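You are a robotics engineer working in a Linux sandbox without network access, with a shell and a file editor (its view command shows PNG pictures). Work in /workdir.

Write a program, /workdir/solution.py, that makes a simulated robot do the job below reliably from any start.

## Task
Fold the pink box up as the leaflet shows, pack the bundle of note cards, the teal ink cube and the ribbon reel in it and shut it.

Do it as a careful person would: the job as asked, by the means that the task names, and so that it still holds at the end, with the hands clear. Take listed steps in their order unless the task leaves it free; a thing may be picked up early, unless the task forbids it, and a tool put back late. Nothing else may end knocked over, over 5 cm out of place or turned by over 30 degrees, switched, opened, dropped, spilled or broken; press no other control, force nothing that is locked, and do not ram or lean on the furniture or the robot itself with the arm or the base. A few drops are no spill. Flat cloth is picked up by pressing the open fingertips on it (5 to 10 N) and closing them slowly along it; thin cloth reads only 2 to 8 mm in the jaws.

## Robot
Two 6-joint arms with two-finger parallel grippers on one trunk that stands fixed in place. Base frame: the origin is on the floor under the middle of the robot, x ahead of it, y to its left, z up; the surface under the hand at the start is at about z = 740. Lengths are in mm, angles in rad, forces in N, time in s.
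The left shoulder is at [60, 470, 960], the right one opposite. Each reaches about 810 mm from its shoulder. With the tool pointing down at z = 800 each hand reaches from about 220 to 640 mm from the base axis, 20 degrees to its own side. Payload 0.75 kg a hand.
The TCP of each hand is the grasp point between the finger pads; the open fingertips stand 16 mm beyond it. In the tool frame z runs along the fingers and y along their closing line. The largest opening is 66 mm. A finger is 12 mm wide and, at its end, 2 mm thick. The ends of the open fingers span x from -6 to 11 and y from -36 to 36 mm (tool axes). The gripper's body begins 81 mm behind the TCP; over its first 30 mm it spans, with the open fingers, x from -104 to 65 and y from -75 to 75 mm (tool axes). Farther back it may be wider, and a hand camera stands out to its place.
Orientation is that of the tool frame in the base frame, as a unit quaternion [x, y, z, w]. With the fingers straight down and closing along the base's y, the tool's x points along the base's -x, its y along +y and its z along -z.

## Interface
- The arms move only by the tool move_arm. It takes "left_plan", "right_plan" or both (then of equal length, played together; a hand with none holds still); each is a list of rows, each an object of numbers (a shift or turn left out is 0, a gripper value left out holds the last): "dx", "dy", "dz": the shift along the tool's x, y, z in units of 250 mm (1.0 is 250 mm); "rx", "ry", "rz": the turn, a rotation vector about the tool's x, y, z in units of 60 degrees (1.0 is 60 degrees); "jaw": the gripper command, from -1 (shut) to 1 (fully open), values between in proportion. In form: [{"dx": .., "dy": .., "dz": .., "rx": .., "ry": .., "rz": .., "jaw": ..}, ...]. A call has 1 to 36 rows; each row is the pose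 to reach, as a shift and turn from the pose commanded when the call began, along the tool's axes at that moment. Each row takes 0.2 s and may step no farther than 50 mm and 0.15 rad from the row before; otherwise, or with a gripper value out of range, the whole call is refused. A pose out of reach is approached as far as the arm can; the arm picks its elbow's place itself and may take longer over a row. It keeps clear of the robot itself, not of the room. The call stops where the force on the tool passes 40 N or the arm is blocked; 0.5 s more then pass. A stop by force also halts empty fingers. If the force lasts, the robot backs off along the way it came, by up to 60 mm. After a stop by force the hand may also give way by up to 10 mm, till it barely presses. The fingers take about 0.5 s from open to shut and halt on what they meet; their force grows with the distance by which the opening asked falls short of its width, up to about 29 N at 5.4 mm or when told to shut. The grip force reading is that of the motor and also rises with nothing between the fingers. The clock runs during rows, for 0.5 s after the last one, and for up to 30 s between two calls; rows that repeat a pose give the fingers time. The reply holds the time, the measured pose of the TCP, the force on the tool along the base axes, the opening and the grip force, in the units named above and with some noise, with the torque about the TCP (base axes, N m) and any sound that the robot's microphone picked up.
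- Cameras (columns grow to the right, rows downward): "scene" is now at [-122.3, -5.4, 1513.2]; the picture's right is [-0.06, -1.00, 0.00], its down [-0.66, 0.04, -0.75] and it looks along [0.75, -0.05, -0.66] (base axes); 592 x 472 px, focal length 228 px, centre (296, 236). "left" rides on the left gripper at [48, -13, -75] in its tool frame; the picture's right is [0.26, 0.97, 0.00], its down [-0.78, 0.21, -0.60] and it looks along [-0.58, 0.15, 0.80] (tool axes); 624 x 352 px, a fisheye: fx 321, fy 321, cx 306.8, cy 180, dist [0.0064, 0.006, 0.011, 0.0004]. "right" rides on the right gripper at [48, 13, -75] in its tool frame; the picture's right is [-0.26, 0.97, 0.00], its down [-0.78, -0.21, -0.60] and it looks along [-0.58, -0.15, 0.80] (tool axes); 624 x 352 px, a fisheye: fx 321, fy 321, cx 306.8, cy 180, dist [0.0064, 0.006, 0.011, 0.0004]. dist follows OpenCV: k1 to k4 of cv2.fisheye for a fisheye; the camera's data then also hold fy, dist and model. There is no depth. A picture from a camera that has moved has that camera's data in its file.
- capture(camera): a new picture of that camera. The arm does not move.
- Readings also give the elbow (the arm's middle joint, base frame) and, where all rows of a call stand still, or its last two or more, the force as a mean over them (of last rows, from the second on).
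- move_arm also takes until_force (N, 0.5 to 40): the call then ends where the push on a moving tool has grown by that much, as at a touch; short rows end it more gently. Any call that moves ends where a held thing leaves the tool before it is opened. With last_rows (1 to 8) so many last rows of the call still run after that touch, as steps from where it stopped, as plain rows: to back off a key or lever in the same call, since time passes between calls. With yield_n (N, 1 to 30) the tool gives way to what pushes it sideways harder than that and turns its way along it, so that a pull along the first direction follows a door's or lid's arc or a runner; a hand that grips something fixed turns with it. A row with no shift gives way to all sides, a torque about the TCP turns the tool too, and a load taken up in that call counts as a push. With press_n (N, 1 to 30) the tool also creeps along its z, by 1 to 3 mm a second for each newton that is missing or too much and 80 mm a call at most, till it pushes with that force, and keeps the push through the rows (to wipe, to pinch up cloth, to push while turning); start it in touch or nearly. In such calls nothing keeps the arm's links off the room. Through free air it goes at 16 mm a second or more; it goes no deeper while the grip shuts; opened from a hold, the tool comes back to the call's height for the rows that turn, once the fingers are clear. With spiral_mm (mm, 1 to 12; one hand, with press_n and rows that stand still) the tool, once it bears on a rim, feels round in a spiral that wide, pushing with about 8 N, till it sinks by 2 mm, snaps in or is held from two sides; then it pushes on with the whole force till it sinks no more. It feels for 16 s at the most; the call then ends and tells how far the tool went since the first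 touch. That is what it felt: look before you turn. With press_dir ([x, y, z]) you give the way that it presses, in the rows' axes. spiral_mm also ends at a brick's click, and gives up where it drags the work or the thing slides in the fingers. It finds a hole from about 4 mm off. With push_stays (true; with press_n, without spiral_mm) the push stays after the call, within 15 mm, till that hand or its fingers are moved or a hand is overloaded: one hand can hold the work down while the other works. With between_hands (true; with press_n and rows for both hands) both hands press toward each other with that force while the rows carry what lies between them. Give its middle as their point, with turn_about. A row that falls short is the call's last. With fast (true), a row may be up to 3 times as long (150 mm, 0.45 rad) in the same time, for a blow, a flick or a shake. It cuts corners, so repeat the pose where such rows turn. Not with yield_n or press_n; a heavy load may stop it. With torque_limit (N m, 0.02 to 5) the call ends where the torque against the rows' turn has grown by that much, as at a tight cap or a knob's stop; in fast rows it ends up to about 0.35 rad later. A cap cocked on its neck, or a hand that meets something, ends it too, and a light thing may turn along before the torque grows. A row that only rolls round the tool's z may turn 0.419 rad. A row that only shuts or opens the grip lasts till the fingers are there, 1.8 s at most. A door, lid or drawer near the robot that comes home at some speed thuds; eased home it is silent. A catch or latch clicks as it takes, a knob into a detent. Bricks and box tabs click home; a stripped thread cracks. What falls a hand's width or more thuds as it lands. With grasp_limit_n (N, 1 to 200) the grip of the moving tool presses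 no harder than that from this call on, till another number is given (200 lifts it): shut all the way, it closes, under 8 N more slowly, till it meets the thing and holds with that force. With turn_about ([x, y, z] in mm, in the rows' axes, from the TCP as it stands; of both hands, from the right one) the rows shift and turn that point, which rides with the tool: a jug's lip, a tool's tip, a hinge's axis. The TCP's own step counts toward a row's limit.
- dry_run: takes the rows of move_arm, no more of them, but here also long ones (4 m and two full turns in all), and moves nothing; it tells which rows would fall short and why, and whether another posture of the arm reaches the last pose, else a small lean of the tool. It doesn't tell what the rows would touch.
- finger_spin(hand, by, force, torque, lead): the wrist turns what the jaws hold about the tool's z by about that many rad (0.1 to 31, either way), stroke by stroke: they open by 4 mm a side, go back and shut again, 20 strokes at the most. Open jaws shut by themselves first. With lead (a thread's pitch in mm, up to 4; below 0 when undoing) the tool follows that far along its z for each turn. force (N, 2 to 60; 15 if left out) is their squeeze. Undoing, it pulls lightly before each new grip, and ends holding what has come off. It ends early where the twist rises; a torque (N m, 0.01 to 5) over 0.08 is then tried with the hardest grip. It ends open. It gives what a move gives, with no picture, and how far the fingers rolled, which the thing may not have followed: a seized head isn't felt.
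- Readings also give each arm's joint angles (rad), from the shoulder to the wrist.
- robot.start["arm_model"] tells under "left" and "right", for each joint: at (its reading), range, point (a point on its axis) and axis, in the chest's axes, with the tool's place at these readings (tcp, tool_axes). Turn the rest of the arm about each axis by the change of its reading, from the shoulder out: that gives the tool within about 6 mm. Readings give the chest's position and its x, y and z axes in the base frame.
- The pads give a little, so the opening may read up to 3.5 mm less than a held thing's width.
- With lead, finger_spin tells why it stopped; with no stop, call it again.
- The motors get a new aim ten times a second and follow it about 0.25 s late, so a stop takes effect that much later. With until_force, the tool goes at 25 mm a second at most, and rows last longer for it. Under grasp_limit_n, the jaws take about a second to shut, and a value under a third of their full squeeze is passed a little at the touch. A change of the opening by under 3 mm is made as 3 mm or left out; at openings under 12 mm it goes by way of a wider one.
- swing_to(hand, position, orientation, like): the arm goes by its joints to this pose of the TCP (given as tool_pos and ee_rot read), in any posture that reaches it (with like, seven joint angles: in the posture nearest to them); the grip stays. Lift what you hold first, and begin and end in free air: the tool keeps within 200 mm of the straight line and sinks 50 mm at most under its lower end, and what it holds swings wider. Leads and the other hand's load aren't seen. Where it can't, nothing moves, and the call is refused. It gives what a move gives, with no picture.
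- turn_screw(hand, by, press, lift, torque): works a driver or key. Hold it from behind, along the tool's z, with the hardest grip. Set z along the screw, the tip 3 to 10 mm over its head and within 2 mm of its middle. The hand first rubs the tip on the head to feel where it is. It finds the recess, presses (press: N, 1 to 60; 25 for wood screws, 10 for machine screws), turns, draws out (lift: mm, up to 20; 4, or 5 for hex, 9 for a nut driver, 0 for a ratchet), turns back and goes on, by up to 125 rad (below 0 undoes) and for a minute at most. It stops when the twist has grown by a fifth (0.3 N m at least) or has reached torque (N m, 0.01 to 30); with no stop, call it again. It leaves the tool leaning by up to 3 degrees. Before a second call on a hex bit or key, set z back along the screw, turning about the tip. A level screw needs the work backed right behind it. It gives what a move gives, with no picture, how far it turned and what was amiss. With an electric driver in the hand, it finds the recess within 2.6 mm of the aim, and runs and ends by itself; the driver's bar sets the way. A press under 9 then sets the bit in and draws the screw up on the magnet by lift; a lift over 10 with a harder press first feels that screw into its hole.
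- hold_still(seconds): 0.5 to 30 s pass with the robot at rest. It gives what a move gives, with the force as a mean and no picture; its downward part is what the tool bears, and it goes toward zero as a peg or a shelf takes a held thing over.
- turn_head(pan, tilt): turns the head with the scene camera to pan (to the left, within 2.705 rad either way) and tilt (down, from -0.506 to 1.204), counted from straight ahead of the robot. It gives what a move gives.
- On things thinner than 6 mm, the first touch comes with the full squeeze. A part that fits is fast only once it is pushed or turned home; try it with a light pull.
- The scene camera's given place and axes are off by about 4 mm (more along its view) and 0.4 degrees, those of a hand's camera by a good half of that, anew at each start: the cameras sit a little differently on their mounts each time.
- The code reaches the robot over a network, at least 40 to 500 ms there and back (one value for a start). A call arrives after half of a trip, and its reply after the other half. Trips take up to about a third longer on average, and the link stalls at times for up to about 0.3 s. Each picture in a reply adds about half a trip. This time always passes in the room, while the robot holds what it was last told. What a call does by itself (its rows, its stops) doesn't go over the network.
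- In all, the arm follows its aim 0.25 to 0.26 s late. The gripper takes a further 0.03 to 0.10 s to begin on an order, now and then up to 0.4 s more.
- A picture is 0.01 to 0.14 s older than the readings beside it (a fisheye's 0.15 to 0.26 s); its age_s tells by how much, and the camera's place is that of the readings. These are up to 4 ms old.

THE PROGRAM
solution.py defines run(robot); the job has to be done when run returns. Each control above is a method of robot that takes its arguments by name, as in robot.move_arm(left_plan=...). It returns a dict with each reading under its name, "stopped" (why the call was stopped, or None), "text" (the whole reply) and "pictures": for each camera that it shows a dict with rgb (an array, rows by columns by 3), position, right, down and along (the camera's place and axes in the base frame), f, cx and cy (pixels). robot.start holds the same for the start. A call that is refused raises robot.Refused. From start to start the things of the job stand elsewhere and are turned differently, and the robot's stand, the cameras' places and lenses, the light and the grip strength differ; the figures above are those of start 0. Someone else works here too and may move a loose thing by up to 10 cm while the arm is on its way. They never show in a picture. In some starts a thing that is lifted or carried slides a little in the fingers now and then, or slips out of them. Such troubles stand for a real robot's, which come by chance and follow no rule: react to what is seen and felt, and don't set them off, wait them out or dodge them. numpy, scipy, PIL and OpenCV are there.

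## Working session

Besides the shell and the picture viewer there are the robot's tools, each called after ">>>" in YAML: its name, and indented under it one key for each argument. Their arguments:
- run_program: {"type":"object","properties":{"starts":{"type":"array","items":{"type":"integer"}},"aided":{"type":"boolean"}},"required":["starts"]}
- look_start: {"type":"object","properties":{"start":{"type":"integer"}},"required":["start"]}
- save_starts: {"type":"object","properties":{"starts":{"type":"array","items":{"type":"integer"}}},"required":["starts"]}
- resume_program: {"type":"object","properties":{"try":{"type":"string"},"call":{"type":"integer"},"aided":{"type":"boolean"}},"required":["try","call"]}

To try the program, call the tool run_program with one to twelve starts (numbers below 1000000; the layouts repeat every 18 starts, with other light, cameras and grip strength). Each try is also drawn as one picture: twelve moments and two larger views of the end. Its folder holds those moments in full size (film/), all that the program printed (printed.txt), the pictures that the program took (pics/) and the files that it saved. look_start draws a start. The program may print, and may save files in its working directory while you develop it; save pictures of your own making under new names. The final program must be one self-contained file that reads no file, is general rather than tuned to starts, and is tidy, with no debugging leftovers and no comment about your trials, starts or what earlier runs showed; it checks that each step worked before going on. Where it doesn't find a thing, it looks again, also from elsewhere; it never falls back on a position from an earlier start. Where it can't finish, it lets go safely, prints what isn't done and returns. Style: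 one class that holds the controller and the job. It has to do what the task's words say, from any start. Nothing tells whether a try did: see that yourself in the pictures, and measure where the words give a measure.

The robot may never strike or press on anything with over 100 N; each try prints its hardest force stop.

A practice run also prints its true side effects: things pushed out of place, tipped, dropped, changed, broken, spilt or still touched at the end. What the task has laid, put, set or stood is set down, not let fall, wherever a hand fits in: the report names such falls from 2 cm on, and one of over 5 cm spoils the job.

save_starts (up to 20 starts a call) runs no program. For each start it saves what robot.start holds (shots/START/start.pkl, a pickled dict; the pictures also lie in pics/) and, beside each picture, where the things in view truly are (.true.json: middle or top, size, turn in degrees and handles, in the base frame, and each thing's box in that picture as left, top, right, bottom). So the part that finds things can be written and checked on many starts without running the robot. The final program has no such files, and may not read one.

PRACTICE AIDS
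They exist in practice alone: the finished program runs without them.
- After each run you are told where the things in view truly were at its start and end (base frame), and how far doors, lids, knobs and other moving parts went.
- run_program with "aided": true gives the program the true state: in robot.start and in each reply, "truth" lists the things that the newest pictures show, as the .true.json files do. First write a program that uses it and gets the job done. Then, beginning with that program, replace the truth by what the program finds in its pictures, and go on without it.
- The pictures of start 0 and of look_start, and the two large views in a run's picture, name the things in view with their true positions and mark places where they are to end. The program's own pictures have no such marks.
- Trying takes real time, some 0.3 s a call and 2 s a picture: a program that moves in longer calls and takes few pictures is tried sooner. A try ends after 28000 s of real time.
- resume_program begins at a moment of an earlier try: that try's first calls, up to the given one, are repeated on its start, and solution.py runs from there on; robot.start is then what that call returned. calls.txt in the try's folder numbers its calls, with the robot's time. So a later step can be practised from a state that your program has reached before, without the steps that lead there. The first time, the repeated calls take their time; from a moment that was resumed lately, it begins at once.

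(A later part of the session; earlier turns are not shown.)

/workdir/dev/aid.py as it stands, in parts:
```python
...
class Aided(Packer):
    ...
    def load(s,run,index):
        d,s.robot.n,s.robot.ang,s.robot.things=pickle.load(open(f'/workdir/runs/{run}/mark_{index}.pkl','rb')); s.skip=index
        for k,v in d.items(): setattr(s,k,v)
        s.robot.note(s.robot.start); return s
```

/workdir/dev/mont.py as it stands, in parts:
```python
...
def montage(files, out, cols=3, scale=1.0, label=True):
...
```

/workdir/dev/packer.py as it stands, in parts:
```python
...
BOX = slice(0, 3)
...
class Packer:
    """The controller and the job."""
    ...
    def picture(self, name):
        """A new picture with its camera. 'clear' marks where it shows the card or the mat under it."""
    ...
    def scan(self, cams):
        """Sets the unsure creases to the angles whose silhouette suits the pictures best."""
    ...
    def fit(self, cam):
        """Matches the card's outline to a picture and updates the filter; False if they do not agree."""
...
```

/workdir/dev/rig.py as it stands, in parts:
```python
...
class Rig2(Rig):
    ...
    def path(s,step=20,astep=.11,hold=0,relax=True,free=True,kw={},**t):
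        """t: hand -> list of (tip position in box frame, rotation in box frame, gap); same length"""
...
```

```bash
cd /workdir; awk '/=== STEP 17/,0' runs/079_start0/log.txt | cut -c1-200 | head -60; echo; echo "##### 12";  awk '/=== STEP 10/,0' runs/079_start12/log.txt | cut -c1-200 | head -50
```

```text
470 === STEP 17 shut the lid []
471 shut>hold>travel:456 | l -3 82 77 e -3 4 -3 F -0 1 -3 g0.0 | 348 -97 0 
472 shut>hold:757 LOOK  s215/238 err [3.8 5.2 0.5] lfe=85/90 wt=84/79
473 shut>hold>land>feel:470 | l -0 81 67 e -0 3 -1 F -0 -0 -2 g0.0 | 348 -97 0 
474 shut>hold>land>feel:473 | l 1 79 58 e 1 1 1 F -1 1 9 g0.0 | 349 -97 0 
475 shut>hold>land>feel:473 | l 1 78 58 e 1 0 3 F -1 4 10 g0.0 | 349 -97 0 
475 LAND -1.3
476 shut>hold:758 | l 1 81 58 e 1 3 -0 F 4 -5 6 g0.0 | 349 -97 0 t2 
477 shut>raise_lid>travel:456 | r -4 -280 81 e -4 2 -2 F -2 1 -6 g0.0 | 348 -96 0 t2 rs=89 bw=36
478 shut>raise_lid:1087 | r -2 -242 76 e -2 1 -1 F 1 -0 -4 g0.0 | 348 -95 0 t2 
479 shut>raise_lid>upright:950 | r 1 -112 175 e 1 -1 -1 F -2 -1 -3 g0.0 | 348 -95 0 t1 bw=79 l=4
480 shut>raise_lid>upright:952 | r -3 -109 42 e -3 -1 0 F -3 -2 -3 g0.0 | 348 -93 0 bw=71 rbe=88
481 shut>raise_lid>upright:953 | r -0 -87 43 e -0 -1 1 F -6 -7 6 g0.0 | 348 -93 0 bw=86 l=1 lbe=89
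482 shut>raise_lid>upright:954 wait | 348 -93 0 
483 shut>raise_lid:1091 | r -1 -85 60 e -1 -0 2 F 7 3 -10 g18.1 | 348 -93 0 t1 iw=99 bw=88
484 shut>raise_lid:1091 | r -0 -81 71 e -0 -2 2 F 5 -2 -10 g33.0 | 348 -93 0 t1 bw=90 rbe=90 l=4
485 shut>raise_lid:1091 | r 3 -70 82 e 3 -4 3 F -0 -8 -5 g46.7 | 348 -93 0 t1 rbe=91 l=23 lbe=92
486 shut>raise_lid:1091 | r 4 -54 90 e 4 -3 4 F -4 -10 0 g57.8 | 349 -93 0 t3 l=38
487 shut>raise_lid:1092 | r 7 -53 85 e 7 -14 -2 F -1 -20 -5 g64.2 | 351 -90 1 t1 rbe=109 lf=51 lbe=109
488 shut>tuck:1100 | l 1 121 198 e 1 1 -2 F -4 6 -5 g65.9 | 347 -63 -1 bw=88 rbe=89 lf=53 l=26 lbe=89
490 shut>tuck:1104 LOOK  s186/220 l!22/47 err [  6.9 -45.4  -0.4] lfe=85/91 wt=84/80 bw=91/67
491 shut>tuck:1107 | l 0 38 178 e 0 -0 -1 F -7 13 -5 g65.9 | 346 -17 0 bw=63 rbe=88 l=19 lbe=88
492 shut>tuck:1109 | l 1 52 162 e 1 -2 2 F 3 -8 1 g65.9 | 346 -16 0 
493 shut>tuck:1109 | l 1 66 139 e 1 -1 0 F 6 -14 2 g65.9 | 346 -16 0 
494 shut>tuck:1109 | l 1 74 114 e 1 -0 -2 F 3 -6 -1 g65.9 | 347 -16 0 
495 shut>tuck:1109 | l -0 73 99 e -0 0 -1 F 6 -11 -1 g65.9 | 347 -15 0 
496 shut>tuck:1109 | l 0 71 92 e 0 2 1 F -2 5 -2 g65.9 | 347 -15 0 
497 shut>tuck:1109 | l 0 66 86 e 0 1 -0 F 2 -2 -2 g65.9 | 347 -15 0 
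498 shut>tuck:1111 | l -1 67 70 e -1 0 -2 F -3 9 -3 g65.9 | 347 -15 0 
499 shut>tuck:1111 | l -0 67 60 e -0 1 -1 F -1 5 -2 g65.9 | 347 -15 0 
500 shut>tuck:1112 | l -2 78 86 e -2 -2 1 F 2 -4 -2 g65.9 | 347 -15 0 
501 >shut:1121 | l 1 53 86 e 1 -2 1 F 1 -3 -2 g0.0 | 347 -15 0 
502 >shut:1122 | l -0 55 61 e -0 0 1 F 0 -1 -2 g0.0 | 347 -15 0 
503 >shut:1124 | l -2 57 53 e -2 2 -3 F 2 -4 5 g0.0 | 347 -14 0 
504 shut>rise:442 | r -1 -57 129 e -1 -0 -1 F -1 -1 -3 g65.9 | 346 -13 0 
505 >shut:1128 wait | 346 -13 0 
506 shut>park>travel>rise:442 | l -3 57 112 e -1 -1 2 F 5 -10 1 g0.0 | 346 -13 0 
507 shut>park>travel:456 | l -56 473 210 e 1 1 0 F -2 0 -3 g0.0 | 346 -13 0 
508 shut>park>travel>rise:442 | r 2 -80 229 e 1 0 2 F 4 2 2 g65.9 | 346 -13 0 bw=48 rbe=86
509 shut>park>travel:456 | r 10 -407 219 e 1 1 -1 F -2 -0 -4 g65.9 | 346 -13 0 bw=46
510 >shut:1135 LOOK  s!136/350 err [  7.9 -59.4  -0.4] lfe=85/90 wt=84/80 bw=88/46 l=0/18 lf=88/53
510 TROUBLE the box is not as it should be
511 let_go>rise:442 | l -56 473 210 e -0 0 -1 F -7 2 -6 g0.0 | 346 -13 0 
512 let_go>rise:442 | r 11 -405 219 e 1 1 0 F -3 1 -4 g65.9 | 346 -13 0 
514 survey>lookouts>travel>rise:442 | r 24 -411 229 e 2 -0 -1 F 5 -1 2 g65.9 | 346 -13 0 
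515 survey>lookouts>travel:456 | r 10 -233 243 e 0 -0 3 F 3 2 4 g65.9 | 346 -13 0 
517 survey>park>travel:456 | r 106 431 219 e 2 -0 -1 F 1 1 -3 g65.9 | 346 -13 0 
517  SURVEY  s!138/351 s!138/351 r33/45 err [ 457.1 -474.5  102.5] lfe=85/90 wt=85/80 bw=88/46 l=0/18 lf=88/53
517 TROUBLE the right hand cannot reach [-96. -10.  81.]
518 let_go>rise:442 | l 975 296 212 e -0 -0 0 F 3 6 -5 g0.0 | 346 -13 0 
519 let_go>rise:442 | r 105 430 220 e -1 -0 0 F -1 1 -1 g65.9 | 346 -13 0 
521 survey>lookouts>travel>rise:442 | r 20 -412 229 e -0 -0 -1 F -3 -1 -4 g65.9 | 346 -13 0 
522 survey>lookouts>travel:456 | r 9 -232 242 e -1 1 2 F 2 1 0 g65.9 | 346 -13 0 
524 survey>lookouts>travel:456 | r 244 257 240 e 1 2 -0 F -2 6 -6 g65.9 | 346 -13 0 
526 survey>lookouts>travel:456 | r -406 349 242 e -1 -0 2 F -3 -3 -2 g65.9 | 346 -13 0 
528 survey>lookouts>travel:456 | r 252 266 239 e 3 -1 -1 F 3 -4 1 g65.9 | 346 -13 0 
530 survey>lookouts>travel:456 | r 441 399 242 e -1 -2 2 F -3 3 -2 g65.9 | 346 -13 0 
531  SURVEY  s!138/351 s!138/351 r!39/70 r!39/70 r!3/97 r!0/119 r!20/38 r!20/38 r!13/44 r!13/44 r!29/152 r!22/201 err [  45.4 -202.8  -96. ] lfe=85/90 wt=85/80 bw=88/46 l=32/18 lf=88/53
531 TROUBLE the right hand cannot reach [-224.   66.  240.]
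532 let_go>rise:442 | l -602 -151 214 e 0 1 -0 F -1 -4 -5 g0.0 | 346 -13 0 

##### 12
368 === STEP 10 lift the back wall []
369 back>clamp>park>travel>rise:442 | r 18 -28 110 e 0 -0 -0 F 1 -0 -1 g0.0 | 349 -91 0 
370 back>clamp>park>travel:456 | r 17 -385 221 e 1 3 1 F -5 1 -2 g0.0 | 349 -91 0 
371 back>clamp>travel:456 | l -35 77 82 e -0 -1 2 F 3 -5 -1 g35.6 | 349 -91 0 
373 back>clamp:936 LOOK  s257/280 l37/38 err [ 1.3 -1.8 -0.9] wt=83/79
374 back>clamp:937 | l -34 79 35 e 1 1 0 F -1 7 -2 g35.6 | 349 -91 0 
375 back>clamp:938 grip | l -35 79 35 e 0 1 0 F -5 11 -0 g8.7 | 349 -91 0 
376 back>clamp>tip_tray:944 | l -36 79 35 e -1 1 0 F -5 9 7 g8.7 | 348 -92 0 
377 back>travel:456 | r -2 -360 42 e -2 5 -0 F 2 -1 -4 g0.0 | 348 -92 0 
378 >back:961 LOOK  s191/199 err [ 1.9 -2.2 -0.7] wt=83/80
379 back>tip_tray:944 | l -34 85 35 e 1 -0 -0 F 7 -18 -4 g8.7 | 349 -91 0 t10 bw=20
380 >back:963 | r 6 -303 45 e 6 -8 3 F -1 -11 5 g0.0 | 353 -80 0 bw=3 lf=5 l=13
381 !! stopped in row 5 (left hand): the force on the tool passed its limit at 40 N (the readings are from after the stop); the commanded pose is now the measured one
381 back>tip_tray:944 | l -29 92 33 e 0 0 0 F 3 -10 4 g9.0 | 354 -79 0 bw=6 l=10
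381 TROUBLE stopped in row 5 (left hand): the force on the tool passed its limit at 40 N (the readings are from after the stop); the commanded pose is now the measured one
382 >let_go:1146 grip | l -29 92 33 e -0 0 -0 F 2 -6 1 g23.9 | 354 -76 0 t4 bw=13 lf=2 l=4
383 let_go>rise:442 | l -32 91 118 e -3 -2 8 F -2 5 -3 g23.9 | 326 -71 5 t3 bw=10
384 let_go>rise:442 | r 1 -301 106 e -3 2 -4 F -7 2 -0 g0.0 | 326 -69 4 bw=0 l=0
385 survey>park>travel:456 | l -55 494 211 e 1 0 1 F 2 -0 -0 g23.9 | 326 -69 4 
386 survey>park>travel>rise:442 | r 3 -299 227 e 0 2 -4 F 1 -2 -1 g0.0 | 326 -69 4 
387 survey>park>travel:456 | r 14 -385 215 e -1 0 -5 F -3 -1 -7 g0.0 | 326 -69 4 
389 survey>lookouts>travel>rise:442 | r 34 213 230 e -1 -1 -0 F -1 0 1 g0.0 | 326 -69 4 
390 survey>lookouts>travel:456 | r -18 42 238 e -0 -0 -2 F 2 -1 -0 g65.7 | 326 -69 4 
392 survey>lookouts>travel:456 | r -368 235 237 e 1 0 -3 F 7 -1 1 g65.7 | 326 -69 4 
394 survey>lookouts>travel:456 | r -411 350 237 e -2 1 -3 F -5 -3 -3 g65.7 | 326 -69 4 
396 survey>lookouts>travel:456 | r 50 291 240 e 0 -0 -0 F -2 3 -3 g65.7 | 326 -69 4 
398 survey>lookouts>travel:456 | r -43 499 236 e 2 -1 -4 F 11 1 3 g65.7 | 326 -69 4 
399  SURVEY  s!47/257 s!94/291 r!0/36 r!0/46 r!0/26 r!0/26 r!3/28 r!3/50 r!0/113 r!0/113 r!4/17 r!0/86 err [ 526.8 -122.1 -152. ] wt=83/79 bw=100/-0 l=25/0
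399 TROUBLE the right hand cannot reach [ 215. -360.  240.]
400 let_go>rise:442 | l 156 -795 211 e 1 -1 -1 F 2 -2 -3 g23.9 | 326 -69 4 
401 let_go>rise:442 | r 323 -430 233 e -0 -1 -3 F 2 1 -3 g65.7 | 326 -69 4 
402 survey>park>travel>rise:442 | r 323 -431 240 e 0 -0 -1 F -0 -0 -1 g65.7 | 326 -69 4 
403 survey>park>travel:456 | r 571 -17 222 e -0 -1 2 F -1 -1 -2 g65.7 | 326 -69 4 
405 survey>lookouts>travel>rise:442 | r 279 201 231 e -1 -1 1 F -1 -1 -0 g65.7 | 326 -69 4 
406 survey>lookouts>travel:456 | r 106 162 239 e 1 1 -1 F 1 -1 -1 g65.7 | 326 -69 4 
408 survey>lookouts>travel:456 | r -247 -321 239 e -1 1 -1 F 2 -3 -4 g65.7 | 326 -69 4 
410 survey>lookouts>travel:456 | r -425 -414 240 e 0 -0 -0 F -2 2 1 g65.7 | 326 -69 4 
412 survey>lookouts>travel:456 | r -41 -311 238 e 3 2 -2 F 9 -4 -6 g65.7 | 326 -69 4 
414 survey>lookouts>travel:456 | r 130 456 238 e 1 -0 -2 F -6 1 -4 g65.7 | 326 -69 4 
415  SURVEY  s!13/84 s!13/86 r!12/78 r!12/78 r!0/59 r!0/25 r!1/37 r!1/17 r!0/21 r!0/21 r!9/35 r!9/35 err [ 456.7 -184.9   88. ] wt=83/79 bw=44/-0 l=44/0
415 TROUBLE the right hand cannot reach [264. 294. 240.]
416 let_go>rise:442 | l 670 459 211 e 0 1 -1 F 2 3 -5 g23.9 | 326 -69 4 
417 let_go>rise:442 | r 271 423 238 e 2 -0 -0 F 3 -0 1 g65.7 | 326 -69 4 
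418 survey>park>travel>rise:442 | r 272 422 259 e 0 -0 -2 F -6 3 -4 g65.7 | 326 -69 4 
419 survey>park>travel:456 | r -209 432 222 e 2 1 2 F -0 -4 1 g65.7 | 326 -69 4 
421 survey>lookouts>travel>rise:442 | r -341 -287 228 e 1 2 -2 F 1 -0 -5 g65.7 | 326 -69 4 
422 survey>lookouts>travel:456 | r -164 -274 241 e 1 -0 1 F 4 -5 4 g65.7 | 326 -69 4 
424 survey>lookouts>travel:456 | r -369 235 241 e -0 -0 1 F -2 -1 -2 g65.7 | 326 -69 4 
426 survey>lookouts>travel:456 | r -403 349 240 e 1 0 -0 F -1 -2 -4 g65.7 | 326 -69 4 
428 survey>lookouts>travel:456 | r 51 288 240 e 2 1 -0 F -3 2 -2 g65.7 | 326 -69 4 
```

```bash
cd /workdir; for s in 3 15 10; do echo "#### $s"; awk '/=== STEP 17/,0' runs/079_start$s/log.txt | cut -c1-200 | sed -n 2,21p; done; echo "#### 078"; awk '/=== STEP 17/,0' runs/078_start5/log.txt | cut -c1-200 | sed -n 2,45p
```

```text
#### 3
434 shut>hold>travel:456 | l 1 82 78 e 1 4 -2 F -1 1 -2 g0.0 | 352 -92 1 
435 shut>hold:757 LOOK  s335/355 err [-1.2 -0.2 -0.6] lfe=84/90 wt=85/80
436 shut>hold>land>feel:470 | l 0 81 67 e 0 3 0 F -1 2 -1 g0.0 | 352 -92 1 
437 shut>hold>land>feel:473 | l -0 79 58 e -0 1 1 F -5 8 10 g0.0 | 351 -92 1 
437 LAND -0.7
438 shut>hold:758 | l -0 80 58 e -0 2 -0 F 6 -9 7 g0.0 | 351 -92 1 t1 
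439 shut>raise_lid>travel:456 | r -1 -282 79 e -1 2 0 F 6 -1 -4 g0.0 | 351 -91 1 t1 bw=34
440 shut>raise_lid:1087 | r -0 -245 73 e -0 1 1 F 1 -1 -4 g0.0 | 351 -91 1 t1 
441 shut>raise_lid>upright:950 | r -0 -113 176 e -0 -2 0 F -3 -0 -3 g0.0 | 351 -90 1 t1 bw=78 l=4
442 shut>raise_lid>upright:952 | r -0 -108 43 e -0 0 1 F -2 -2 -2 g0.0 | 351 -89 1 bw=71 rbe=88
443 shut>raise_lid>upright:953 | r -0 -86 42 e 0 0 -0 F -10 -8 6 g0.0 | 351 -89 1 bw=87 l=1 lbe=89
444 shut>raise_lid>upright:954 wait | 351 -89 1 
445 shut>raise_lid:1091 | r -2 -84 58 e -2 1 -0 F 10 4 -12 g17.8 | 351 -89 1 t1 
446 shut>raise_lid:1091 | r 1 -81 68 e 1 -2 -1 F 4 -4 -10 g32.6 | 351 -89 1 t2 bw=90 rbe=90 l=4
447 shut>raise_lid:1091 | r 5 -69 81 e 5 -3 2 F -1 -9 -8 g46.3 | 351 -88 1 t2 rbe=93 l=26 lbe=93
448 shut>raise_lid:1091 | r 5 -57 86 e 5 -6 0 F -7 -17 -0 g57.1 | 352 -88 1 t2 rbe=95 l=39 lbe=95
449 shut>raise_lid:1092 | r 10 -55 83 e 10 -16 -4 F -3 -24 -7 g63.1 | 355 -85 3 t1 rbe=111 lbe=111 lf=53
450 shut>tuck:1100 | l -2 121 198 e -2 1 -2 F -4 7 -4 g65.8 | 349 -19 1 bw=66 rbe=88 l=21 lbe=88 lf=56 wt=81
452 shut>tuck:1104 LOOK  s!146/299 err [  1.9 -73.3  -0.6] lfe=84/91 rfe=87/91 wt=85/81 bw=88/66 l=48/21
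452 TROUBLE the box is not as it should be
#### 15
470 shut>hold>travel:456 | l -1 78 77 e -1 -0 -3 F 5 -7 -3 g0.0 | 351 -93 0 
471 shut>hold:757 LOOK  s137/200 err [ 2.9 -0.4 -0.3] lfe=85/90
472 shut>hold>land>feel:470 | l -1 77 68 e -1 -1 1 F 0 -3 -1 g0.0 | 351 -93 0 
473 shut>hold>land>feel:473 | l -2 78 58 e -2 -0 1 F -0 2 10 g0.0 | 352 -93 0 
474 shut>hold>land>feel:473 | l -2 78 58 e -2 -0 3 F -5 6 11 g0.0 | 352 -93 0 
474 LAND -1.3
475 shut>hold:758 | l -2 79 58 e -2 1 0 F 8 -11 5 g0.0 | 352 -93 0 t1 
476 shut>raise_lid>travel:456 | r -2 -282 78 e -2 2 -1 F 8 -2 -5 g0.0 | 351 -92 0 t1 bw=34 l=-1
477 shut>raise_lid:1087 | r -1 -246 73 e -1 -1 -0 F 6 -0 -4 g0.0 | 351 -92 0 t1 
478 shut>raise_lid>upright:950 | r 1 -112 176 e 1 -1 -0 F 2 0 -0 g0.0 | 351 -91 0 t1 bw=78 l=5
479 shut>raise_lid>upright:952 | r -1 -108 43 e -1 0 1 F -1 -2 -3 g0.0 | 351 -90 0 rbe=88 bw=71
480 shut>raise_lid>upright:953 | r -1 -86 42 e -0 -0 -0 F -5 -7 6 g0.0 | 351 -90 0 bw=85 l=1 lbe=89
481 shut>raise_lid>upright:954 wait | 351 -90 0 
482 shut>raise_lid:1091 | r -4 -84 58 e -4 1 0 F 8 3 -10 g18.1 | 351 -90 0 t2 iw=100 bw=87
483 shut>raise_lid:1091 | r -3 -80 69 e -3 -1 -0 F 1 -2 -8 g32.7 | 351 -90 0 t2 rbe=90 bw=90 l=3
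484 shut>raise_lid:1091 | r 2 -69 81 e 2 -3 2 F -1 -8 -6 g46.5 | 351 -89 0 t2 rbe=92 l=24 lbe=92
485 shut>raise_lid:1091 | r 3 -56 88 e 4 -5 2 F -7 -13 1 g57.2 | 352 -89 1 t3 l=38
486 shut>raise_lid:1092 | r 8 -54 84 e 8 -15 -3 F -1 -23 -6 g63.2 | 355 -86 2 t1 rbe=110 lf=51 lbe=110
487 shut>tuck:1100 | l -1 120 199 e -1 -0 -1 F -3 5 -4 g66.0 | 351 -28 -1 rbe=88 bw=70 l=22 lf=54 lbe=88
489 shut>tuck:1104 LOOK  s!57/258 err [  3.1 -65.5   0.7] lfe=85/91 bw=88/70 l=48/22
#### 10
524 shut>hold>travel:456 | l 1 77 81 e 1 -1 1 F 1 -4 -2 g0.0 | 351 -92 -1 
525 shut>hold:757 LOOK  s273/290 err [-0.8  2.2  0.3] lfe=85/90 llw=85/89
526 shut>hold>land>feel:470 | l 1 78 68 e 1 -0 1 F 3 -3 -1 g0.0 | 351 -92 -1 
527 shut>hold>land>feel:473 | l -2 78 58 e -2 0 1 F -1 4 10 g0.0 | 351 -93 -1 
528 shut>hold>land>feel:473 | l -2 78 58 e -2 0 3 F -7 8 10 g0.0 | 351 -93 -1 
528 LAND -1.4
529 shut>hold:758 | l -3 81 57 e -3 3 -1 F 5 -5 8 g0.0 | 351 -93 -1 
530 shut>raise_lid>travel:456 | r -2 -283 76 e -2 2 -1 F 4 -1 -4 g0.0 | 351 -93 -1 
531 shut>raise_lid:1087 | r 0 -247 69 e 0 -0 -1 F -1 -0 -4 g0.0 | 351 -93 -1 
532 shut>raise_lid>upright:950 | r -1 -114 176 e -1 -3 -0 F -1 -1 -1 g0.0 | 351 -88 -1 bw=76 l=5
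533 shut>raise_lid>upright:952 | r 1 -110 40 e 1 -2 -2 F -1 -1 -0 g0.0 | 351 -88 -1 bw=70 rbe=88
534 shut>raise_lid>upright:953 | r -0 -87 42 e 0 -1 -0 F -8 -8 7 g0.0 | 351 -87 -1 lbe=89 bw=83 l=1
535 shut>raise_lid>upright:954 wait | 351 -87 0 
536 shut>raise_lid:1091 | r -1 -86 57 e -1 -1 -1 F 8 3 -12 g17.8 | 351 -87 0 t1 bw=85
537 shut>raise_lid:1091 | r 0 -81 69 e 0 -2 -0 F 5 -0 -10 g32.5 | 352 -89 0 t5 bw=88 rbe=90
538 shut>raise_lid:1091 | r 4 -73 79 e 4 -7 -0 F -1 -13 -5 g46.5 | 355 -88 1 t9 lbe=91 bw=90 rbe=91
539 shut>raise_lid:1091 | r 13 -66 84 e 13 -15 -2 F -4 -28 2 g56.5 | 361 -84 3 t11 lbe=116 rbe=116 rs=89
540 shut>raise_lid:1092 | r 19 -61 88 e 19 -22 1 F -0 -36 1 g63.8 | 366 -82 4 t13 lbe=126 rbe=126
541 !! stopped in row 9 (left hand): the force on the tool passed its limit at 40 N (the readings are from after the stop); the commanded pose is now the measured one
541 shut>tuck:1100 | l -4 122 50 e 0 0 0 F -6 11 7 g0.0 | 359 -60 -1 t11 lbe=90 bw=89 l=-2 rbe=90
#### 078
499 shut>steady>hold>travel:437 | l 0 77 80 e 0 -1 -0 F 3 -1 -2 g0.0 | 357 -86 2 
500 shut>steady>hold:736 LOOK  s334/340 err [-2.2  0.2 -0.6] lfe=85/90 lbe=79/86 wt=93/81 iw=92/98
501 shut>steady>hold>land>feel:451 | l -0 76 70 e -0 -2 3 F 2 -1 -3 g0.0 | 357 -86 2 
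502 shut>steady>hold>land>feel:454 | l -1 78 58 e -1 -0 1 F 0 -1 8 g0.0 | 358 -86 2 
503 shut>steady>hold>land>feel:454 | l -1 78 58 e -1 -0 3 F -4 6 9 g0.0 | 358 -86 2 
503 LAND -1.1
504 shut>steady>hold:737 | l -2 79 58 e -2 1 -0 F 5 -4 8 g0.0 | 357 -86 2 t1 iw=98
505 shut>raise_lid>travel:437 | r -1 -280 79 e -1 2 -0 F 2 -2 -3 g0.0 | 357 -85 2 t1 bw=19
506 shut>raise_lid:1051 | r 1 -112 177 e 1 -1 -1 F 2 -2 -1 g0.0 | 357 -85 2 t1 bw=53 l=39
507 shut>raise_lid:1053 | r 0 -109 47 e 0 -1 5 F -5 -6 4 g0.0 | 357 -84 2 bw=61 l=25
508 shut>raise_lid:1054 | r 1 -84 42 e 1 2 -0 F -8 -8 6 g0.0 | 358 -82 3 rbe=90 bw=88 lbe=90
509 shut>raise_lid:1055 wait | 358 -82 3 
510 shut>raise_lid:1057 | r -0 -83 58 e -0 2 0 F 9 4 -11 g17.7 | 358 -82 3 
511 shut>raise_lid:1057 | r -1 -78 68 e -1 1 -1 F 1 -1 -10 g33.3 | 358 -82 3 l=27
512 shut>raise_lid:1057 | r 2 -65 79 e 2 1 0 F -2 -4 -6 g46.2 | 358 -82 3 bw=90 l=33
513 shut>raise_lid:1057 | r 3 -49 86 e 3 2 0 F -6 -5 -2 g58.5 | 358 -82 3 l=45
514 shut>raise_lid:1058 | r 3 -38 88 e 3 1 1 F -1 -5 -7 g66.0 | 358 -82 3 l=52
515 shut>tuck:1066 | l 0 121 201 e 0 1 1 F -3 7 -4 g66.0 | 357 -78 3 l=49
517 shut>tuck:1070 LOOK  s312/319 l42/48 err [-0.6 -1.1 -0.5] lfe=84/90 lbe=79/90 wt=94/82 iw=92/97
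518 shut>tuck:1073 | l -0 38 182 e -0 -0 3 F -0 1 0 g66.0 | 358 -76 3 
519 shut>tuck:1075 | l -1 53 159 e -1 -1 -1 F -2 3 -2 g66.0 | 358 -75 3 l=46
520 shut>tuck:1075 | l -1 66 140 e -1 -2 1 F 1 -3 -0 g66.0 | 358 -75 3 lf=60 l=54
521 shut>tuck:1075 | l -0 73 118 e -0 -1 2 F 4 -8 3 g66.0 | 359 -77 3 lf=63 l=62
522 shut>tuck:1075 | l 0 75 99 e 0 2 -1 F -5 11 -1 g66.0 | 360 -81 2 lf=66 l=70
523 shut>tuck:1075 | l 1 71 91 e 1 2 -0 F -1 4 0 g66.0 | 360 -81 2 bw=89 lf=80 l=72
524 shut>tuck:1075 | l 2 67 87 e 2 2 0 F -4 12 -0 g66.0 | 361 -81 2 lf=93 l=73
525 shut>tuck:1077 | l 2 68 70 e 2 2 -2 F 5 -10 1 g66.0 | 361 -81 2 lf=97 l=80
526 shut>tuck:1077 | l 2 69 62 e 2 3 1 F -6 15 0 g66.0 | 361 -81 2 bw=88 lf=94 l=83
527 shut>tuck:1078 | l -2 79 83 e -2 -1 -2 F 1 -0 -4 g66.0 | 360 -79 2 lf=92 l=84
528 >shut:1085 | l -1 43 85 e -1 -2 0 F 4 -10 -2 g0.0 | 360 -79 2 
529 shut>feel:451 | l -1 43 74 e -1 -2 4 F -2 3 -0 g0.0 | 360 -79 2 l=86
530 shut>feel:454 | l -1 46 56 e -1 1 -4 F 1 -1 6 g0.0 | 360 -79 2 lf=87 l=93
531 shut>feel:454 | l -0 45 53 e -0 -0 -0 F 2 -2 8 g0.0 | 361 -79 2 wt=83 lf=85
532 shut>feel:454 | l -0 45 52 e -0 0 2 F -6 12 11 g0.0 | 361 -79 2 l=95
533 >shut:1086 | l -0 45 52 e -0 0 0 F 2 -4 2 g0.0 | 361 -79 2 
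534 shut>rise:423 | r 1 -41 130 e -1 1 -0 F 0 0 -3 g66.0 | 360 -79 2 
535 >shut:1088 wait | 360 -79 2 
536 shut>park>travel>rise:423 | l -1 47 108 e -0 1 -2 F -3 4 -1 g0.0 | 360 -79 2 
537 shut>park>travel:437 | l -35 482 209 e 0 1 -1 F 2 -0 1 g0.0 | 360 -79 2 
538 shut>park>travel>rise:423 | r 1 -63 169 e -0 0 0 F -3 -0 -4 g66.0 | 360 -79 2 
539 shut>park>travel:437 | r -14 -400 221 e 0 0 1 F 3 -1 3 g66.0 | 360 -79 2 
540 >shut:1095 LOOK  s440/455 err [-2.6  0.   0.4] lfe=84/90 lbe=78/90 rbe=79/90 wt=94/83 iw=92/97 lf=88/84 rlw=93/89
540 --- END 17 True t=1242 iw=97 wt=83 rs=90 rfe=90 fw=90 rbe=90 lfe=90 bw=88 lf=84 rlw=89 l=95 llw=90 ls=90 lbe=90
```

```bash
cd /workdir; ls runs/079_start0 | head -20; ls runs/079_start0/film; ls runs/079_start0/pics | tail -20; cat dev/mont.py
```

```text
calls.txt
film
film.png
log.txt
look_007.pkl
look_010.pkl
look_025.pkl
look_028.pkl
look_031.pkl
look_034.pkl
look_037.pkl
look_040.pkl
look_045.pkl
look_048.pkl
look_051.pkl
look_054.pkl
look_057.pkl
look_062.pkl
look_068.pkl
look_082.pkl
00_0s.png
01_109s.png
02_306s.png
03_497s.png
04_748s.png
05_849s.png
06_999s.png
07_1060s.png
08_1137s.png
09_1188s.png
10_1259s.png
11_1337s.png
550_scene.json
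550_scene.png
553_right.json
553_right.png
555_right.json
555_right.png
557_right.json
557_right.png
559_right.json
559_right.png
561_right.json
561_right.png
565_scene.json
565_scene.png
568_right.json
568_right.png
572_scene.json
572_scene.png
575_right.json
575_right.png
import sys, cv2, numpy as np
def montage(files, out, cols=3, scale=1.0, label=True):
    ims=[]
    for f in files:
        im=cv2.imread(f) if isinstance(f,str) else f
        if scale!=1: im=cv2.resize(im,None,fx=scale,fy=scale,interpolation=cv2.INTER_CUBIC if scale>1 else cv2.INTER_AREA)
        im=im.copy()
        if label and isinstance(f,str): cv2.putText(im,f[-28:],(3,12),0,0.4,(0,255,255),1)
        ims.append(im)
    h=max(i.shape[0] for i in ims); w=max(i.shape[1] for i in ims)
    rows=(len(ims)+cols-1)//cols
    M=np.zeros((rows*h,cols*w,3),np.uint8)
    for k,i in enumerate(ims):
        M[k//cols*h:k//cols*h+i.shape[0],k%cols*w:k%cols*w+i.shape[1]]=i
    cv2.imwrite(out,M)
if __name__=='__main__':
    montage(sys.argv[4:],sys.argv[1],int(sys.argv[2]),float(sys.argv[3]))
```

```bash
cd /workdir; awk '/=== STEP 17/,0' runs/079_start10/log.txt | cut -c1-200 | sed -n 22,50p; echo "#### 6"; sed -n 1,32p runs/079_start6/log.txt | cut -c1-230; echo "#### 12"; grep -B6 -A3 TROUBLE runs/079_start12/log.txt | head -12 | cut -c1-200; echo "### 10"; grep -B5 -A2 "out of reach" runs/079_start10/log.txt | head -14 | cut -c1-230; grep -A8 "def steady" dev/old/steps.py
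```

```text
541 TROUBLE stopped in row 9 (left hand): the force on the tool passed its limit at 40 N (the readings are from after the stop); the commanded pose is now the measured one
542 let_go>rise:442 | l 6 134 101 e 10 12 -9 F 3 17 -1 g63.8 | 372 -55 -2 t15 lbe=117 bw=91 l=9 rbe=117
543 let_go>rise:442 | r 17 -67 104 e -0 -8 -6 F -3 -10 -6 g64.8 | 368 -66 0 t9 lbe=112 l=6 rbe=112
544 survey>park>travel>rise:442 | l 5 129 110 e 5 0 0 F 6 -0 0 g65.0 | 369 -63 -1 t12 lbe=109 rbe=109
545 survey>park>travel:456 | l -56 483 208 e 0 -6 -2 F 2 -2 -0 g66.0 | 373 -31 -1 t24 lbe=87 bw=20 l=30 rbe=86
546 survey>park>travel>rise:442 | r 19 -77 182 e 0 3 4 F 3 2 -1 g66.0 | 372 -96 -2 t69 bw=4 l=11
547 survey>park>travel:456 | r 14 -388 219 e -1 2 -1 F 9 0 4 g66.0 | 391 -460 -62 t85 bw=11 l=23
549 survey>lookouts>travel>rise:442 | r 44 329 228 e 0 3 -2 F 0 -3 -2 g66.0 | 389 -459 -62 t84 
550 survey>lookouts>travel:456 | r 211 390 240 e -0 -0 0 F 1 -2 -1 g66.0 | 398 -263 -1 t85 
552 survey>lookouts>travel:456 | r -421 248 241 e 1 4 1 F 5 -2 2 g66.0 | 524 -258 -1 t84 
554 survey>lookouts>travel:456 | r -406 429 240 e 2 -0 0 F 9 4 2 g66.0 | 400 -112 -2 t85 
556 survey>lookouts>travel:456 | r -314 322 240 e 3 4 0 F 1 -0 -2 g66.0 | 523 -111 -1 t86 
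558 survey>lookouts>travel:456 | r -71 350 242 e -0 -1 2 F -4 2 -3 g66.0 | 444 -112 -8 
560 survey>park>travel:456 | r -34 -375 219 e -3 2 -1 F 0 1 -1 g66.0 | 444 -112 -8 bw=2 l=18
560  SURVEY  s!53/184 s!53/184 r!72/124 r!4/134 r!0/58 r!0/58 r!8/109 r!8/109 r!25/162 r!37/151 r204/219 err [ 1.9  1.  -0.4] lfe=84/91 llw=85/89
561 shut>settle>slide>travel:456 | r -94 -8 83 e 2 2 2 F 2 3 -2 g36.0 | 444 -112 -8 
563 shut>settle>slide:744 LOOK  s284/316 r30/46 err [ 0.5  2.5 -0.2] lfe=84/91 llw=85/89
564 shut>settle>slide:745 | r -91 -8 30 e 2 2 4 F 3 4 -0 g36.0 | 444 -112 -8 
565 shut>settle>slide:746 grip | r -92 -7 30 e 1 3 4 F 4 7 -1 g2.2 | 444 -112 -9 t1 
566 shut>settle>slide:748 | r -182 -15 30 e 5 2 4 F 1 -5 1 g2.2 | 355 -94 0 t2 
567 shut>settle>slide:749 grip | r -184 -14 30 e 3 3 4 F 1 -0 1 g24.2 | 354 -93 0 
568 shut>settle>slide>rise:442 | r -184 -12 79 e -0 2 -1 F 2 10 -1 g24.2 | 354 -93 0 
569 shut>settle>survey>park>travel>rise:442 | r -89 -5 121 e 0 -0 -1 F 1 4 -2 g24.2 | 354 -93 0 
570 shut>settle>survey>park>travel:456 | r 5 -387 217 e -5 3 -3 F -4 1 -2 g24.2 | 354 -93 0 
571 shut>settle:720 SURVEY  s432/446 err [-1.   2.9  0.1] lfe=84/91 llw=86/89
572 shut>hold>travel:456 | l 0 70 83 e 0 -8 3 F 2 -5 -3 g0.0 | 354 -93 0 
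573 shut>hold:757 LOOK  s268/288 err [-0.4  2.1 -0.1] lfe=84/91 llw=86/89
574 shut>hold>land>feel:470 | l -1 73 70 e -1 -5 3 F -2 4 -3 g0.0 | 354 -93 0 
575 shut>hold>land>feel:473 | l -1 76 59 e -1 -2 2 F 1 -2 5 g0.0 | 354 -93 0 
#### 6
0 === STEP 0 find the box []
1 find>survey>park>travel:456 | l 301 401 213 e 1 1 3 F 6 -2 2 g65.9 | 356 -197 31 
2 find>survey>park>travel:456 | r 360 -479 224 e 0 1 4 F -2 0 -3 g65.9 | 356 -197 31 
3 >find:704 SURVEY  s212/213 err [5.4 4.2 0.4] 
4 --- END 0 True t=10 
4 === STEP 1 measure the arms []
5 calibrate>settle>drag>travel:456 | l -2 160 116 e -2 0 6 F -1 -8 0 g65.9 | 356 -197 31 
7 calibrate>settle>drag:728 LOOK  s168/171 l153/155 err [ 4.3 -4.   0.2] 
8 calibrate>settle>drag>travel:456 | r 2 -201 114 e 2 -1 4 F 4 -2 -1 g65.9 | 356 -197 31 
10 calibrate>settle>drag:728 LOOK  s154/157 r105/108 err [ 1.5 -1.4  0.1] 
11 calibrate>settle>drag:731 | l 0 159 65 e 0 -1 5 F -1 -8 0 g0.0 | 356 -197 31 
12 calibrate>settle>drag>land>feel:470 | l -1 161 15 e -1 1 2 F 0 1 -2 g0.0 | 356 -197 31 
13 !! left hand out of reach, approached as far as the arm can: row 3 (row 3: the arm would meet the robot's body; short by 7.0 mm and 0.0 rad)
13 calibrate>settle>drag>land>feel:473 | l -0 160 11 e 0 0 0 F 2 11 8 g0.0 | 357 -198 31 
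13 TROUBLE a pose was out of reach
14 let_go>rise:442 | l -1 158 107 e -1 -2 -3 F 1 1 -2 g0.0 | 357 -198 31 
15 let_go>rise:442 | r 4 -206 114 e 0 -0 2 F 1 -1 0 g65.9 | 357 -198 31 
16 survey>park>travel:456 | l 257 541 206 e -3 -1 -4 F -1 1 0 g0.0 | 357 -198 31 
17 survey>park>travel:456 | r -143 -243 221 e 0 -0 1 F 2 -2 2 g65.9 | 357 -198 31 
18  SURVEY  s211/212 err [ 0.6 -1.4  0.2] 
19 calibrate>settle>drag>travel:456 | l 0 158 106 e 0 -2 -4 F 2 3 -2 g65.9 | 357 -198 31 
21 calibrate>settle>drag:728 LOOK  s158/160 l154/157 err [ 0.7 -2.1  0.1] 
22 calibrate>settle>drag>travel:456 | r 0 -199 111 e 0 1 1 F -5 2 -4 g65.9 | 357 -198 31 
24 calibrate>settle>drag:728 LOOK  s143/144 r105/108 err [ 0.3 -1.4  0.1] 
25 calibrate>settle>drag:731 | l -1 157 60 e -1 -3 -0 F -0 -3 -1 g0.0 | 357 -198 31 
26 calibrate>settle>drag>land>feel:470 | l 0 159 15 e 0 -1 2 F 1 1 1 g0.0 | 357 -198 31 
27 !! left hand out of reach, approached as far as the arm can: row 1 (row 1: the arm would meet the robot's body; short by 12.0 mm and 0.017 rad)
27 calibrate>settle>drag>land>feel:473 | l -2 157 16 e 0 0 0 F 0 7 4 g0.0 | 357 -198 31 
27 TROUBLE a pose was out of reach
28 let_go>rise:442 | l -2 158 109 e -1 2 -1 F -1 -0 -2 g0.0 | 357 -198 31 
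29 let_go>rise:442 | r 1 -201 113 e 0 -0 1 F 0 -1 -1 g65.9 | 357 -198 31 
30 survey>park>travel:456 | l 259 543 209 e -1 -0 -1 F -2 0 0 g0.0 | 357 -198 31 
#### 12
7 calibrate>settle>drag:728 LOOK  s181/183 l138/161 err [ 2.   1.3 -0.8] 
8 calibrate>settle>drag>travel:456 | r -1 -200 115 e -1 0 5 F -6 -2 -3 g66.0 | 354 5 24 
10 calibrate>settle>drag:728 LOOK  s161/162 r95/108 err [-0.3  0.6 -0.9] 
11 calibrate>settle>drag:731 | l 1 156 65 e 1 -4 5 F 2 -4 -0 g0.0 | 354 5 24 
12 calibrate>settle>drag>land>feel:470 | l 1 161 14 e 1 1 1 F -2 -1 1 g0.0 | 354 5 24 
12 calibrate>settle>drag>land>feel:473 | l 1 161 14 e 1 1 1 F -2 -1 1 g0.0 | 354 5 24 
12 TROUBLE the left hand cannot reach [ -0. 160.   8.]
13 let_go>rise:442 | l 2 164 108 e 1 3 -2 F 0 2 -3 g0.0 | 354 5 24 
14 let_go>rise:442 | r 0 -204 113 e 1 -0 3 F 3 0 -3 g66.0 | 354 5 24 
15 survey>park>travel:456 | l 107 383 211 e 2 -1 1 F 4 -4 1 g0.0 | 354 5 24 
--
377 back>travel:456 | r -2 -360 42 e -2 5 -0 F 2 -1 -4 g0.0 | 348 -92 0 
### 10
146 side>lift>stroke:782 | r 30 21 6 e -0 -3 -0 F -5 -1 11 g0.0 | 397 -195 -2 
147 side>lift>stroke:783 | l -155 59 56 e 2 -1 1 F 4 -12 -2 g66.0 | 397 -195 -2 
149 side>lift:793 LOOK  s184/187 l121/141 err [0.5 2.4 0.1] 
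150 side>lift>stroke:773 | l -158 62 23 e -1 2 -2 F -4 8 -2 g66.0 | 397 -195 -2 
151 side>lift>stroke>land>feel:470 | l -155 59 9 e -1 -1 -1 F 2 -5 -1 g66.0 | 397 -195 -2 
152 !! left hand out of reach, approached as far as the arm can: row 4 (row 4: the arm would meet the robot's body; short by 4.0 mm and 0.0 rad)
152 side>lift>stroke>land>feel:473 | l -154 62 3 e 0 -0 0 F -7 16 8 g65.8 | 397 -195 -2 
152 TROUBLE a pose was out of reach
153 let_go>rise:442 | l -153 62 105 e 1 1 -5 F 5 -10 1 g66.0 | 397 -195 -2 
154 let_go>rise:442 | r 33 21 111 e 1 -2 1 F -3 -3 0 g0.0 | 398 -195 -2 
    def steady(self):
        """The left hand keeps the tray down by its front wall."""
        self.true()
        self.finger[LEFT] = 0
        self.travel(LEFT, (0, 78, 80), tool(-35, 15, 0), 0)
        z = self.land(LEFT, 0, 78, 57)
        self.go(LEFT, ((0, 78, z), None, None, (0, 0, -20)))

    def back(self):
```

```bash
cd /workdir; cat dev/fk.py; cat dev/ed.py; for s in 0 3 10 12 15; do echo "## $s"; grep LOOK runs/079_start$s/log.txt | awk '{print $1,$2,$4,$5}' | grep '!' | tr '\n' ';'; echo; done
```

```text
"""Offline check of reach and arm-to-arm clearance: python3 dev/fk.py START [LIMIT] [dx dy]"""
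import sys,io,contextlib,traceback; sys.path.insert(0,'/workdir/dev')
from fake import Fake,H
import aid,body,packer,numpy as np; aid.FAKE.append(1)
from packer import *
for a in (GIVE,SAG,PLAY,LOAD_PLAY): a[:]=0
LIM=float(sys.argv[2]) if len(sys.argv)>2 else 25
D=np.array([float(x) for x in sys.argv[3:5]] or [0,0])
class F(Fake):
    worst={}
    def row(s):
        C={h:body.cloud(h,s.K[h].chain(s.q[h]),s.g[h]) for h in H}; d=body.dist(C['left'],C['right']); key=aid.where()
        if d[0]<LIM and d<s.worst.get(key,(99,)): s.worst[key]=d
        for h in H:
            z=C[h][0][:,2]-740; z[C[h][1]=='finger']=99; k=z.argmin()
            if z[k]<15 and z[k]<s.worst.get(h,(99,))[0]: s.worst[h]=(z[k],'low',str(C[h][1][k]),key)
class G(aid.Aided):
    def tell(s,*a): pass
    def look(s,*h): s.unsure.clear()
    def let_go(s): Packer.let_go(s)
    def survey(s):
        if not s.state[0]: s.state[BOX]=s.truth()
        else: s.state[:2]+=D
        for h in HANDS: s.park(h)
    def free_to(s): return 98
    def feel(s,h,u,v,height=0,force=5): s.go(h,((u,v,height+10),)); s.go(h,((u,v,height),None,None,(0,0,-force))); return height
    land=feel
    def check_grip(s,*a): pass
    def press(s,h,f): s.clicks=2; super().press(h,f)
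    def picture(s,n): return None
    def spot(s,name,cam,near=None):
        t=s.robot.things[name]; o,B=s.box_frame(); return ((t['centre']-o)@B)[:2],(t['yaw']-s.state[2]*57.3)%180-90
    def seek(s,name):
        s.k=not getattr(s,'k',True); r=super().seek(name); return ((0,0),0) if s.k else r
    def attempt(s,title,step,details):
        try: step(*details)
        except Trouble as e: print(title,[(x.name,x.lineno) for x in traceback.extract_tb(e.__traceback__)][1:],e,file=sys.stderr)
        return True
f=F(int(sys.argv[1]))
import json
for c in ('left','right'): f.start['truth']+=json.load(open(f'/workdir/shots/{int(sys.argv[1])%18}/pics/000_{c}.true.json'))['things']
with contextlib.redirect_stdout(io.StringIO()): G(f).run()
for k,v in f.worst.items(): print(k,round(v[0]),*v[1:])
print('fake done',f.calls,'calls',round(f.t),'s')
P='/workdir/dev/packer.py'
s=open(P).read()
def rep(a,b):
    global s
    assert s.count(a)==1,(s.count(a),a); s=s.replace(a,b)
def between(a,b,new):
    global s
    assert s.count(a)==1,(s.count(a),a)
    i=s.index(a); j=s.index(b,i); s=s[:i]+new+s[j:]
def save(): open(P,'w').write(s)
## 0
188 >ear:859 s215/260 r!64/125;327 >roll:898 s117/136 l!4/24;490 shut>tuck:1104 s186/220 l!22/47;510 >shut:1135 s!136/350 err;
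## 3
291 >roll:898 s207/215 l!7/17;452 shut>tuck:1104 s!146/299 err;
## 10
381 >roll:898 s206/212 l!1/1;614 >shut:1135 s!0/454 err;
## 12
351 >roll:898 s216/218 l!5/11;
## 15
326 >roll:898 s132/214 l!7/8;489 shut>tuck:1104 s!57/258 err;
```

```bash
cd /workdir; for s in 0 3 10 12 15; do echo "## $s"; grep -E "settle.*SURVEY|=== STEP [349] " -B1 runs/079_start$s/log.txt | grep -oE "\| [0-9]{3} -?[0-9]+ -?[0-9]+" | tr '\n' ' '; echo; grep -i click runs/079_start$s/log.txt | cut -c1-150; done; python3 - <<'E'
import pickle,sys,numpy as np,cv2
sys.path.insert(0,'/workdir/dev')
import mont
ims=[]
for f in ('079_start15/look_326','079_start15/look_471','079_start0/look_490'):
    d=pickle.load(open(f'/workdir/runs/{f}.pkl','rb'))
    ims.append(cv2.cvtColor(d['cams'][0]['rgb'],cv2.COLOR_RGB2BGR)[170:400,200:480])
mont.montage(ims,'/tmp/m.png',3,2)
E
```

```text
## 0
| 394 -175 -3 | 402 -184 -1 | 347 -94 0 
338 !! heard: click, click
## 3
| 412 -178 2 | 352 -90 0 
301 !! heard: click, click
## 10
| 403 -206 -1 | 401 -191 0 | 406 -194 0 | 352 -94 -1 | 354 -93 0 
392 !! heard: click, click
## 12
| 412 -178 5 | 410 -183 2 | 406 -178 0 | 349 -90 0 
362 !! heard: click, click
## 15
| 408 -178 -5 | 408 -176 -2 | 403 -178 0 | 349 -92 0 
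337 !! heard: click, click
```

View /tmp/m.png

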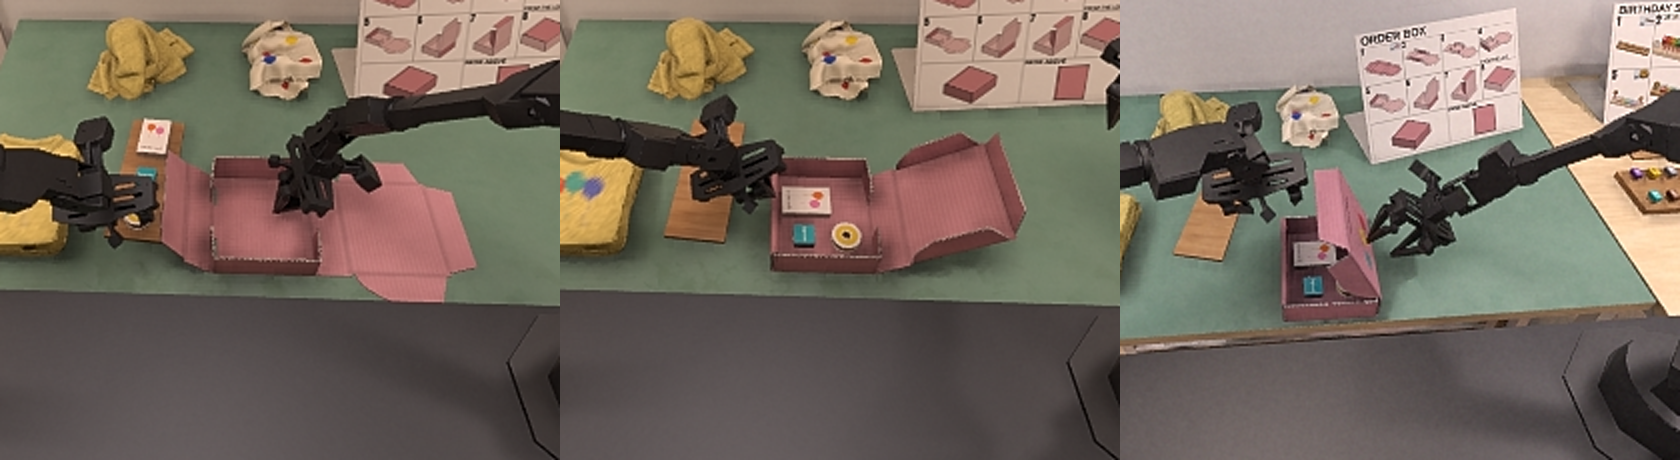

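```bash
cd /workdir; cat > dev/refit.py <<'E'
"""python3 dev/refit.py out.png run/look ... : redo a saved look and draw it"""
import pickle,sys,numpy as np,cv2
sys.path.insert(0,'/workdir/dev')
from packer import *
import mont
class R:
    def __init__(s,start): s.start=start
    def capture(s,camera): return dict(pictures={camera:s.c})
def make(f):
    d=pickle.load(open(f'/workdir/runs/{f}.pkl','rb')); st=int(f.split('start')[1].split('/')[0])%18
    r=R(pickle.load(open(f'/workdir/shots/{st}/start.pkl','rb'))); p=Packer(r); p.state,p.cover,p.unsure=d['before']; cams=[]
    for c in d['cams']:
        r.c=c; cam=p.picture(c['name']); cam['q']=c['q']; cams.append(cam)
    return p,cams,d
def draw(p,cam,k=3):
    px,found,due,seen,m=p.shown; im=cv2.resize(cv2.cvtColor(cam['rgb'],cv2.COLOR_RGB2BGR),None,fx=k,fy=k,interpolation=cv2.INTER_CUBIC)
    for a,b,u,s in zip(px,found,due,seen):
        if u: cv2.circle(im,tuple(np.round((a+.5)*k).astype(int)),2,(0,255,0) if s and np.linalg.norm(a-b)<1.5 else (0,255,255) if s else (255,0,0),-1)
    if cam['name']=='scene':
        lo=np.maximum(px.min(0)-25,0)*k; hi=(px.max(0)+25)*k; im=im[int(lo[1]):int(hi[1]),int(lo[0]):int(hi[0])]
    return im
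if __name__=='__main__':
    ims=[]
    for f in sys.argv[2:]:
        p,cams,d=make(f); p.cover[BOX,BOX]+=np.diag([3,3,.02])**2
        if p.unsure: p.scan(cams)
        ok=p.fit(cams[0]); print(f,ok,p.shown[4],p.shown[2].sum(),p.shown[3].sum()); ims.append(draw(p,cams[0],4))
    mont.montage(ims,sys.argv[1],2,1)
E
python3 dev/refit.py /tmp/m.png 079_start15/look_326 079_start15/look_471
```

```text
079_start15/look_326 True 132 214 137
079_start15/look_471 True 137 200 138
```

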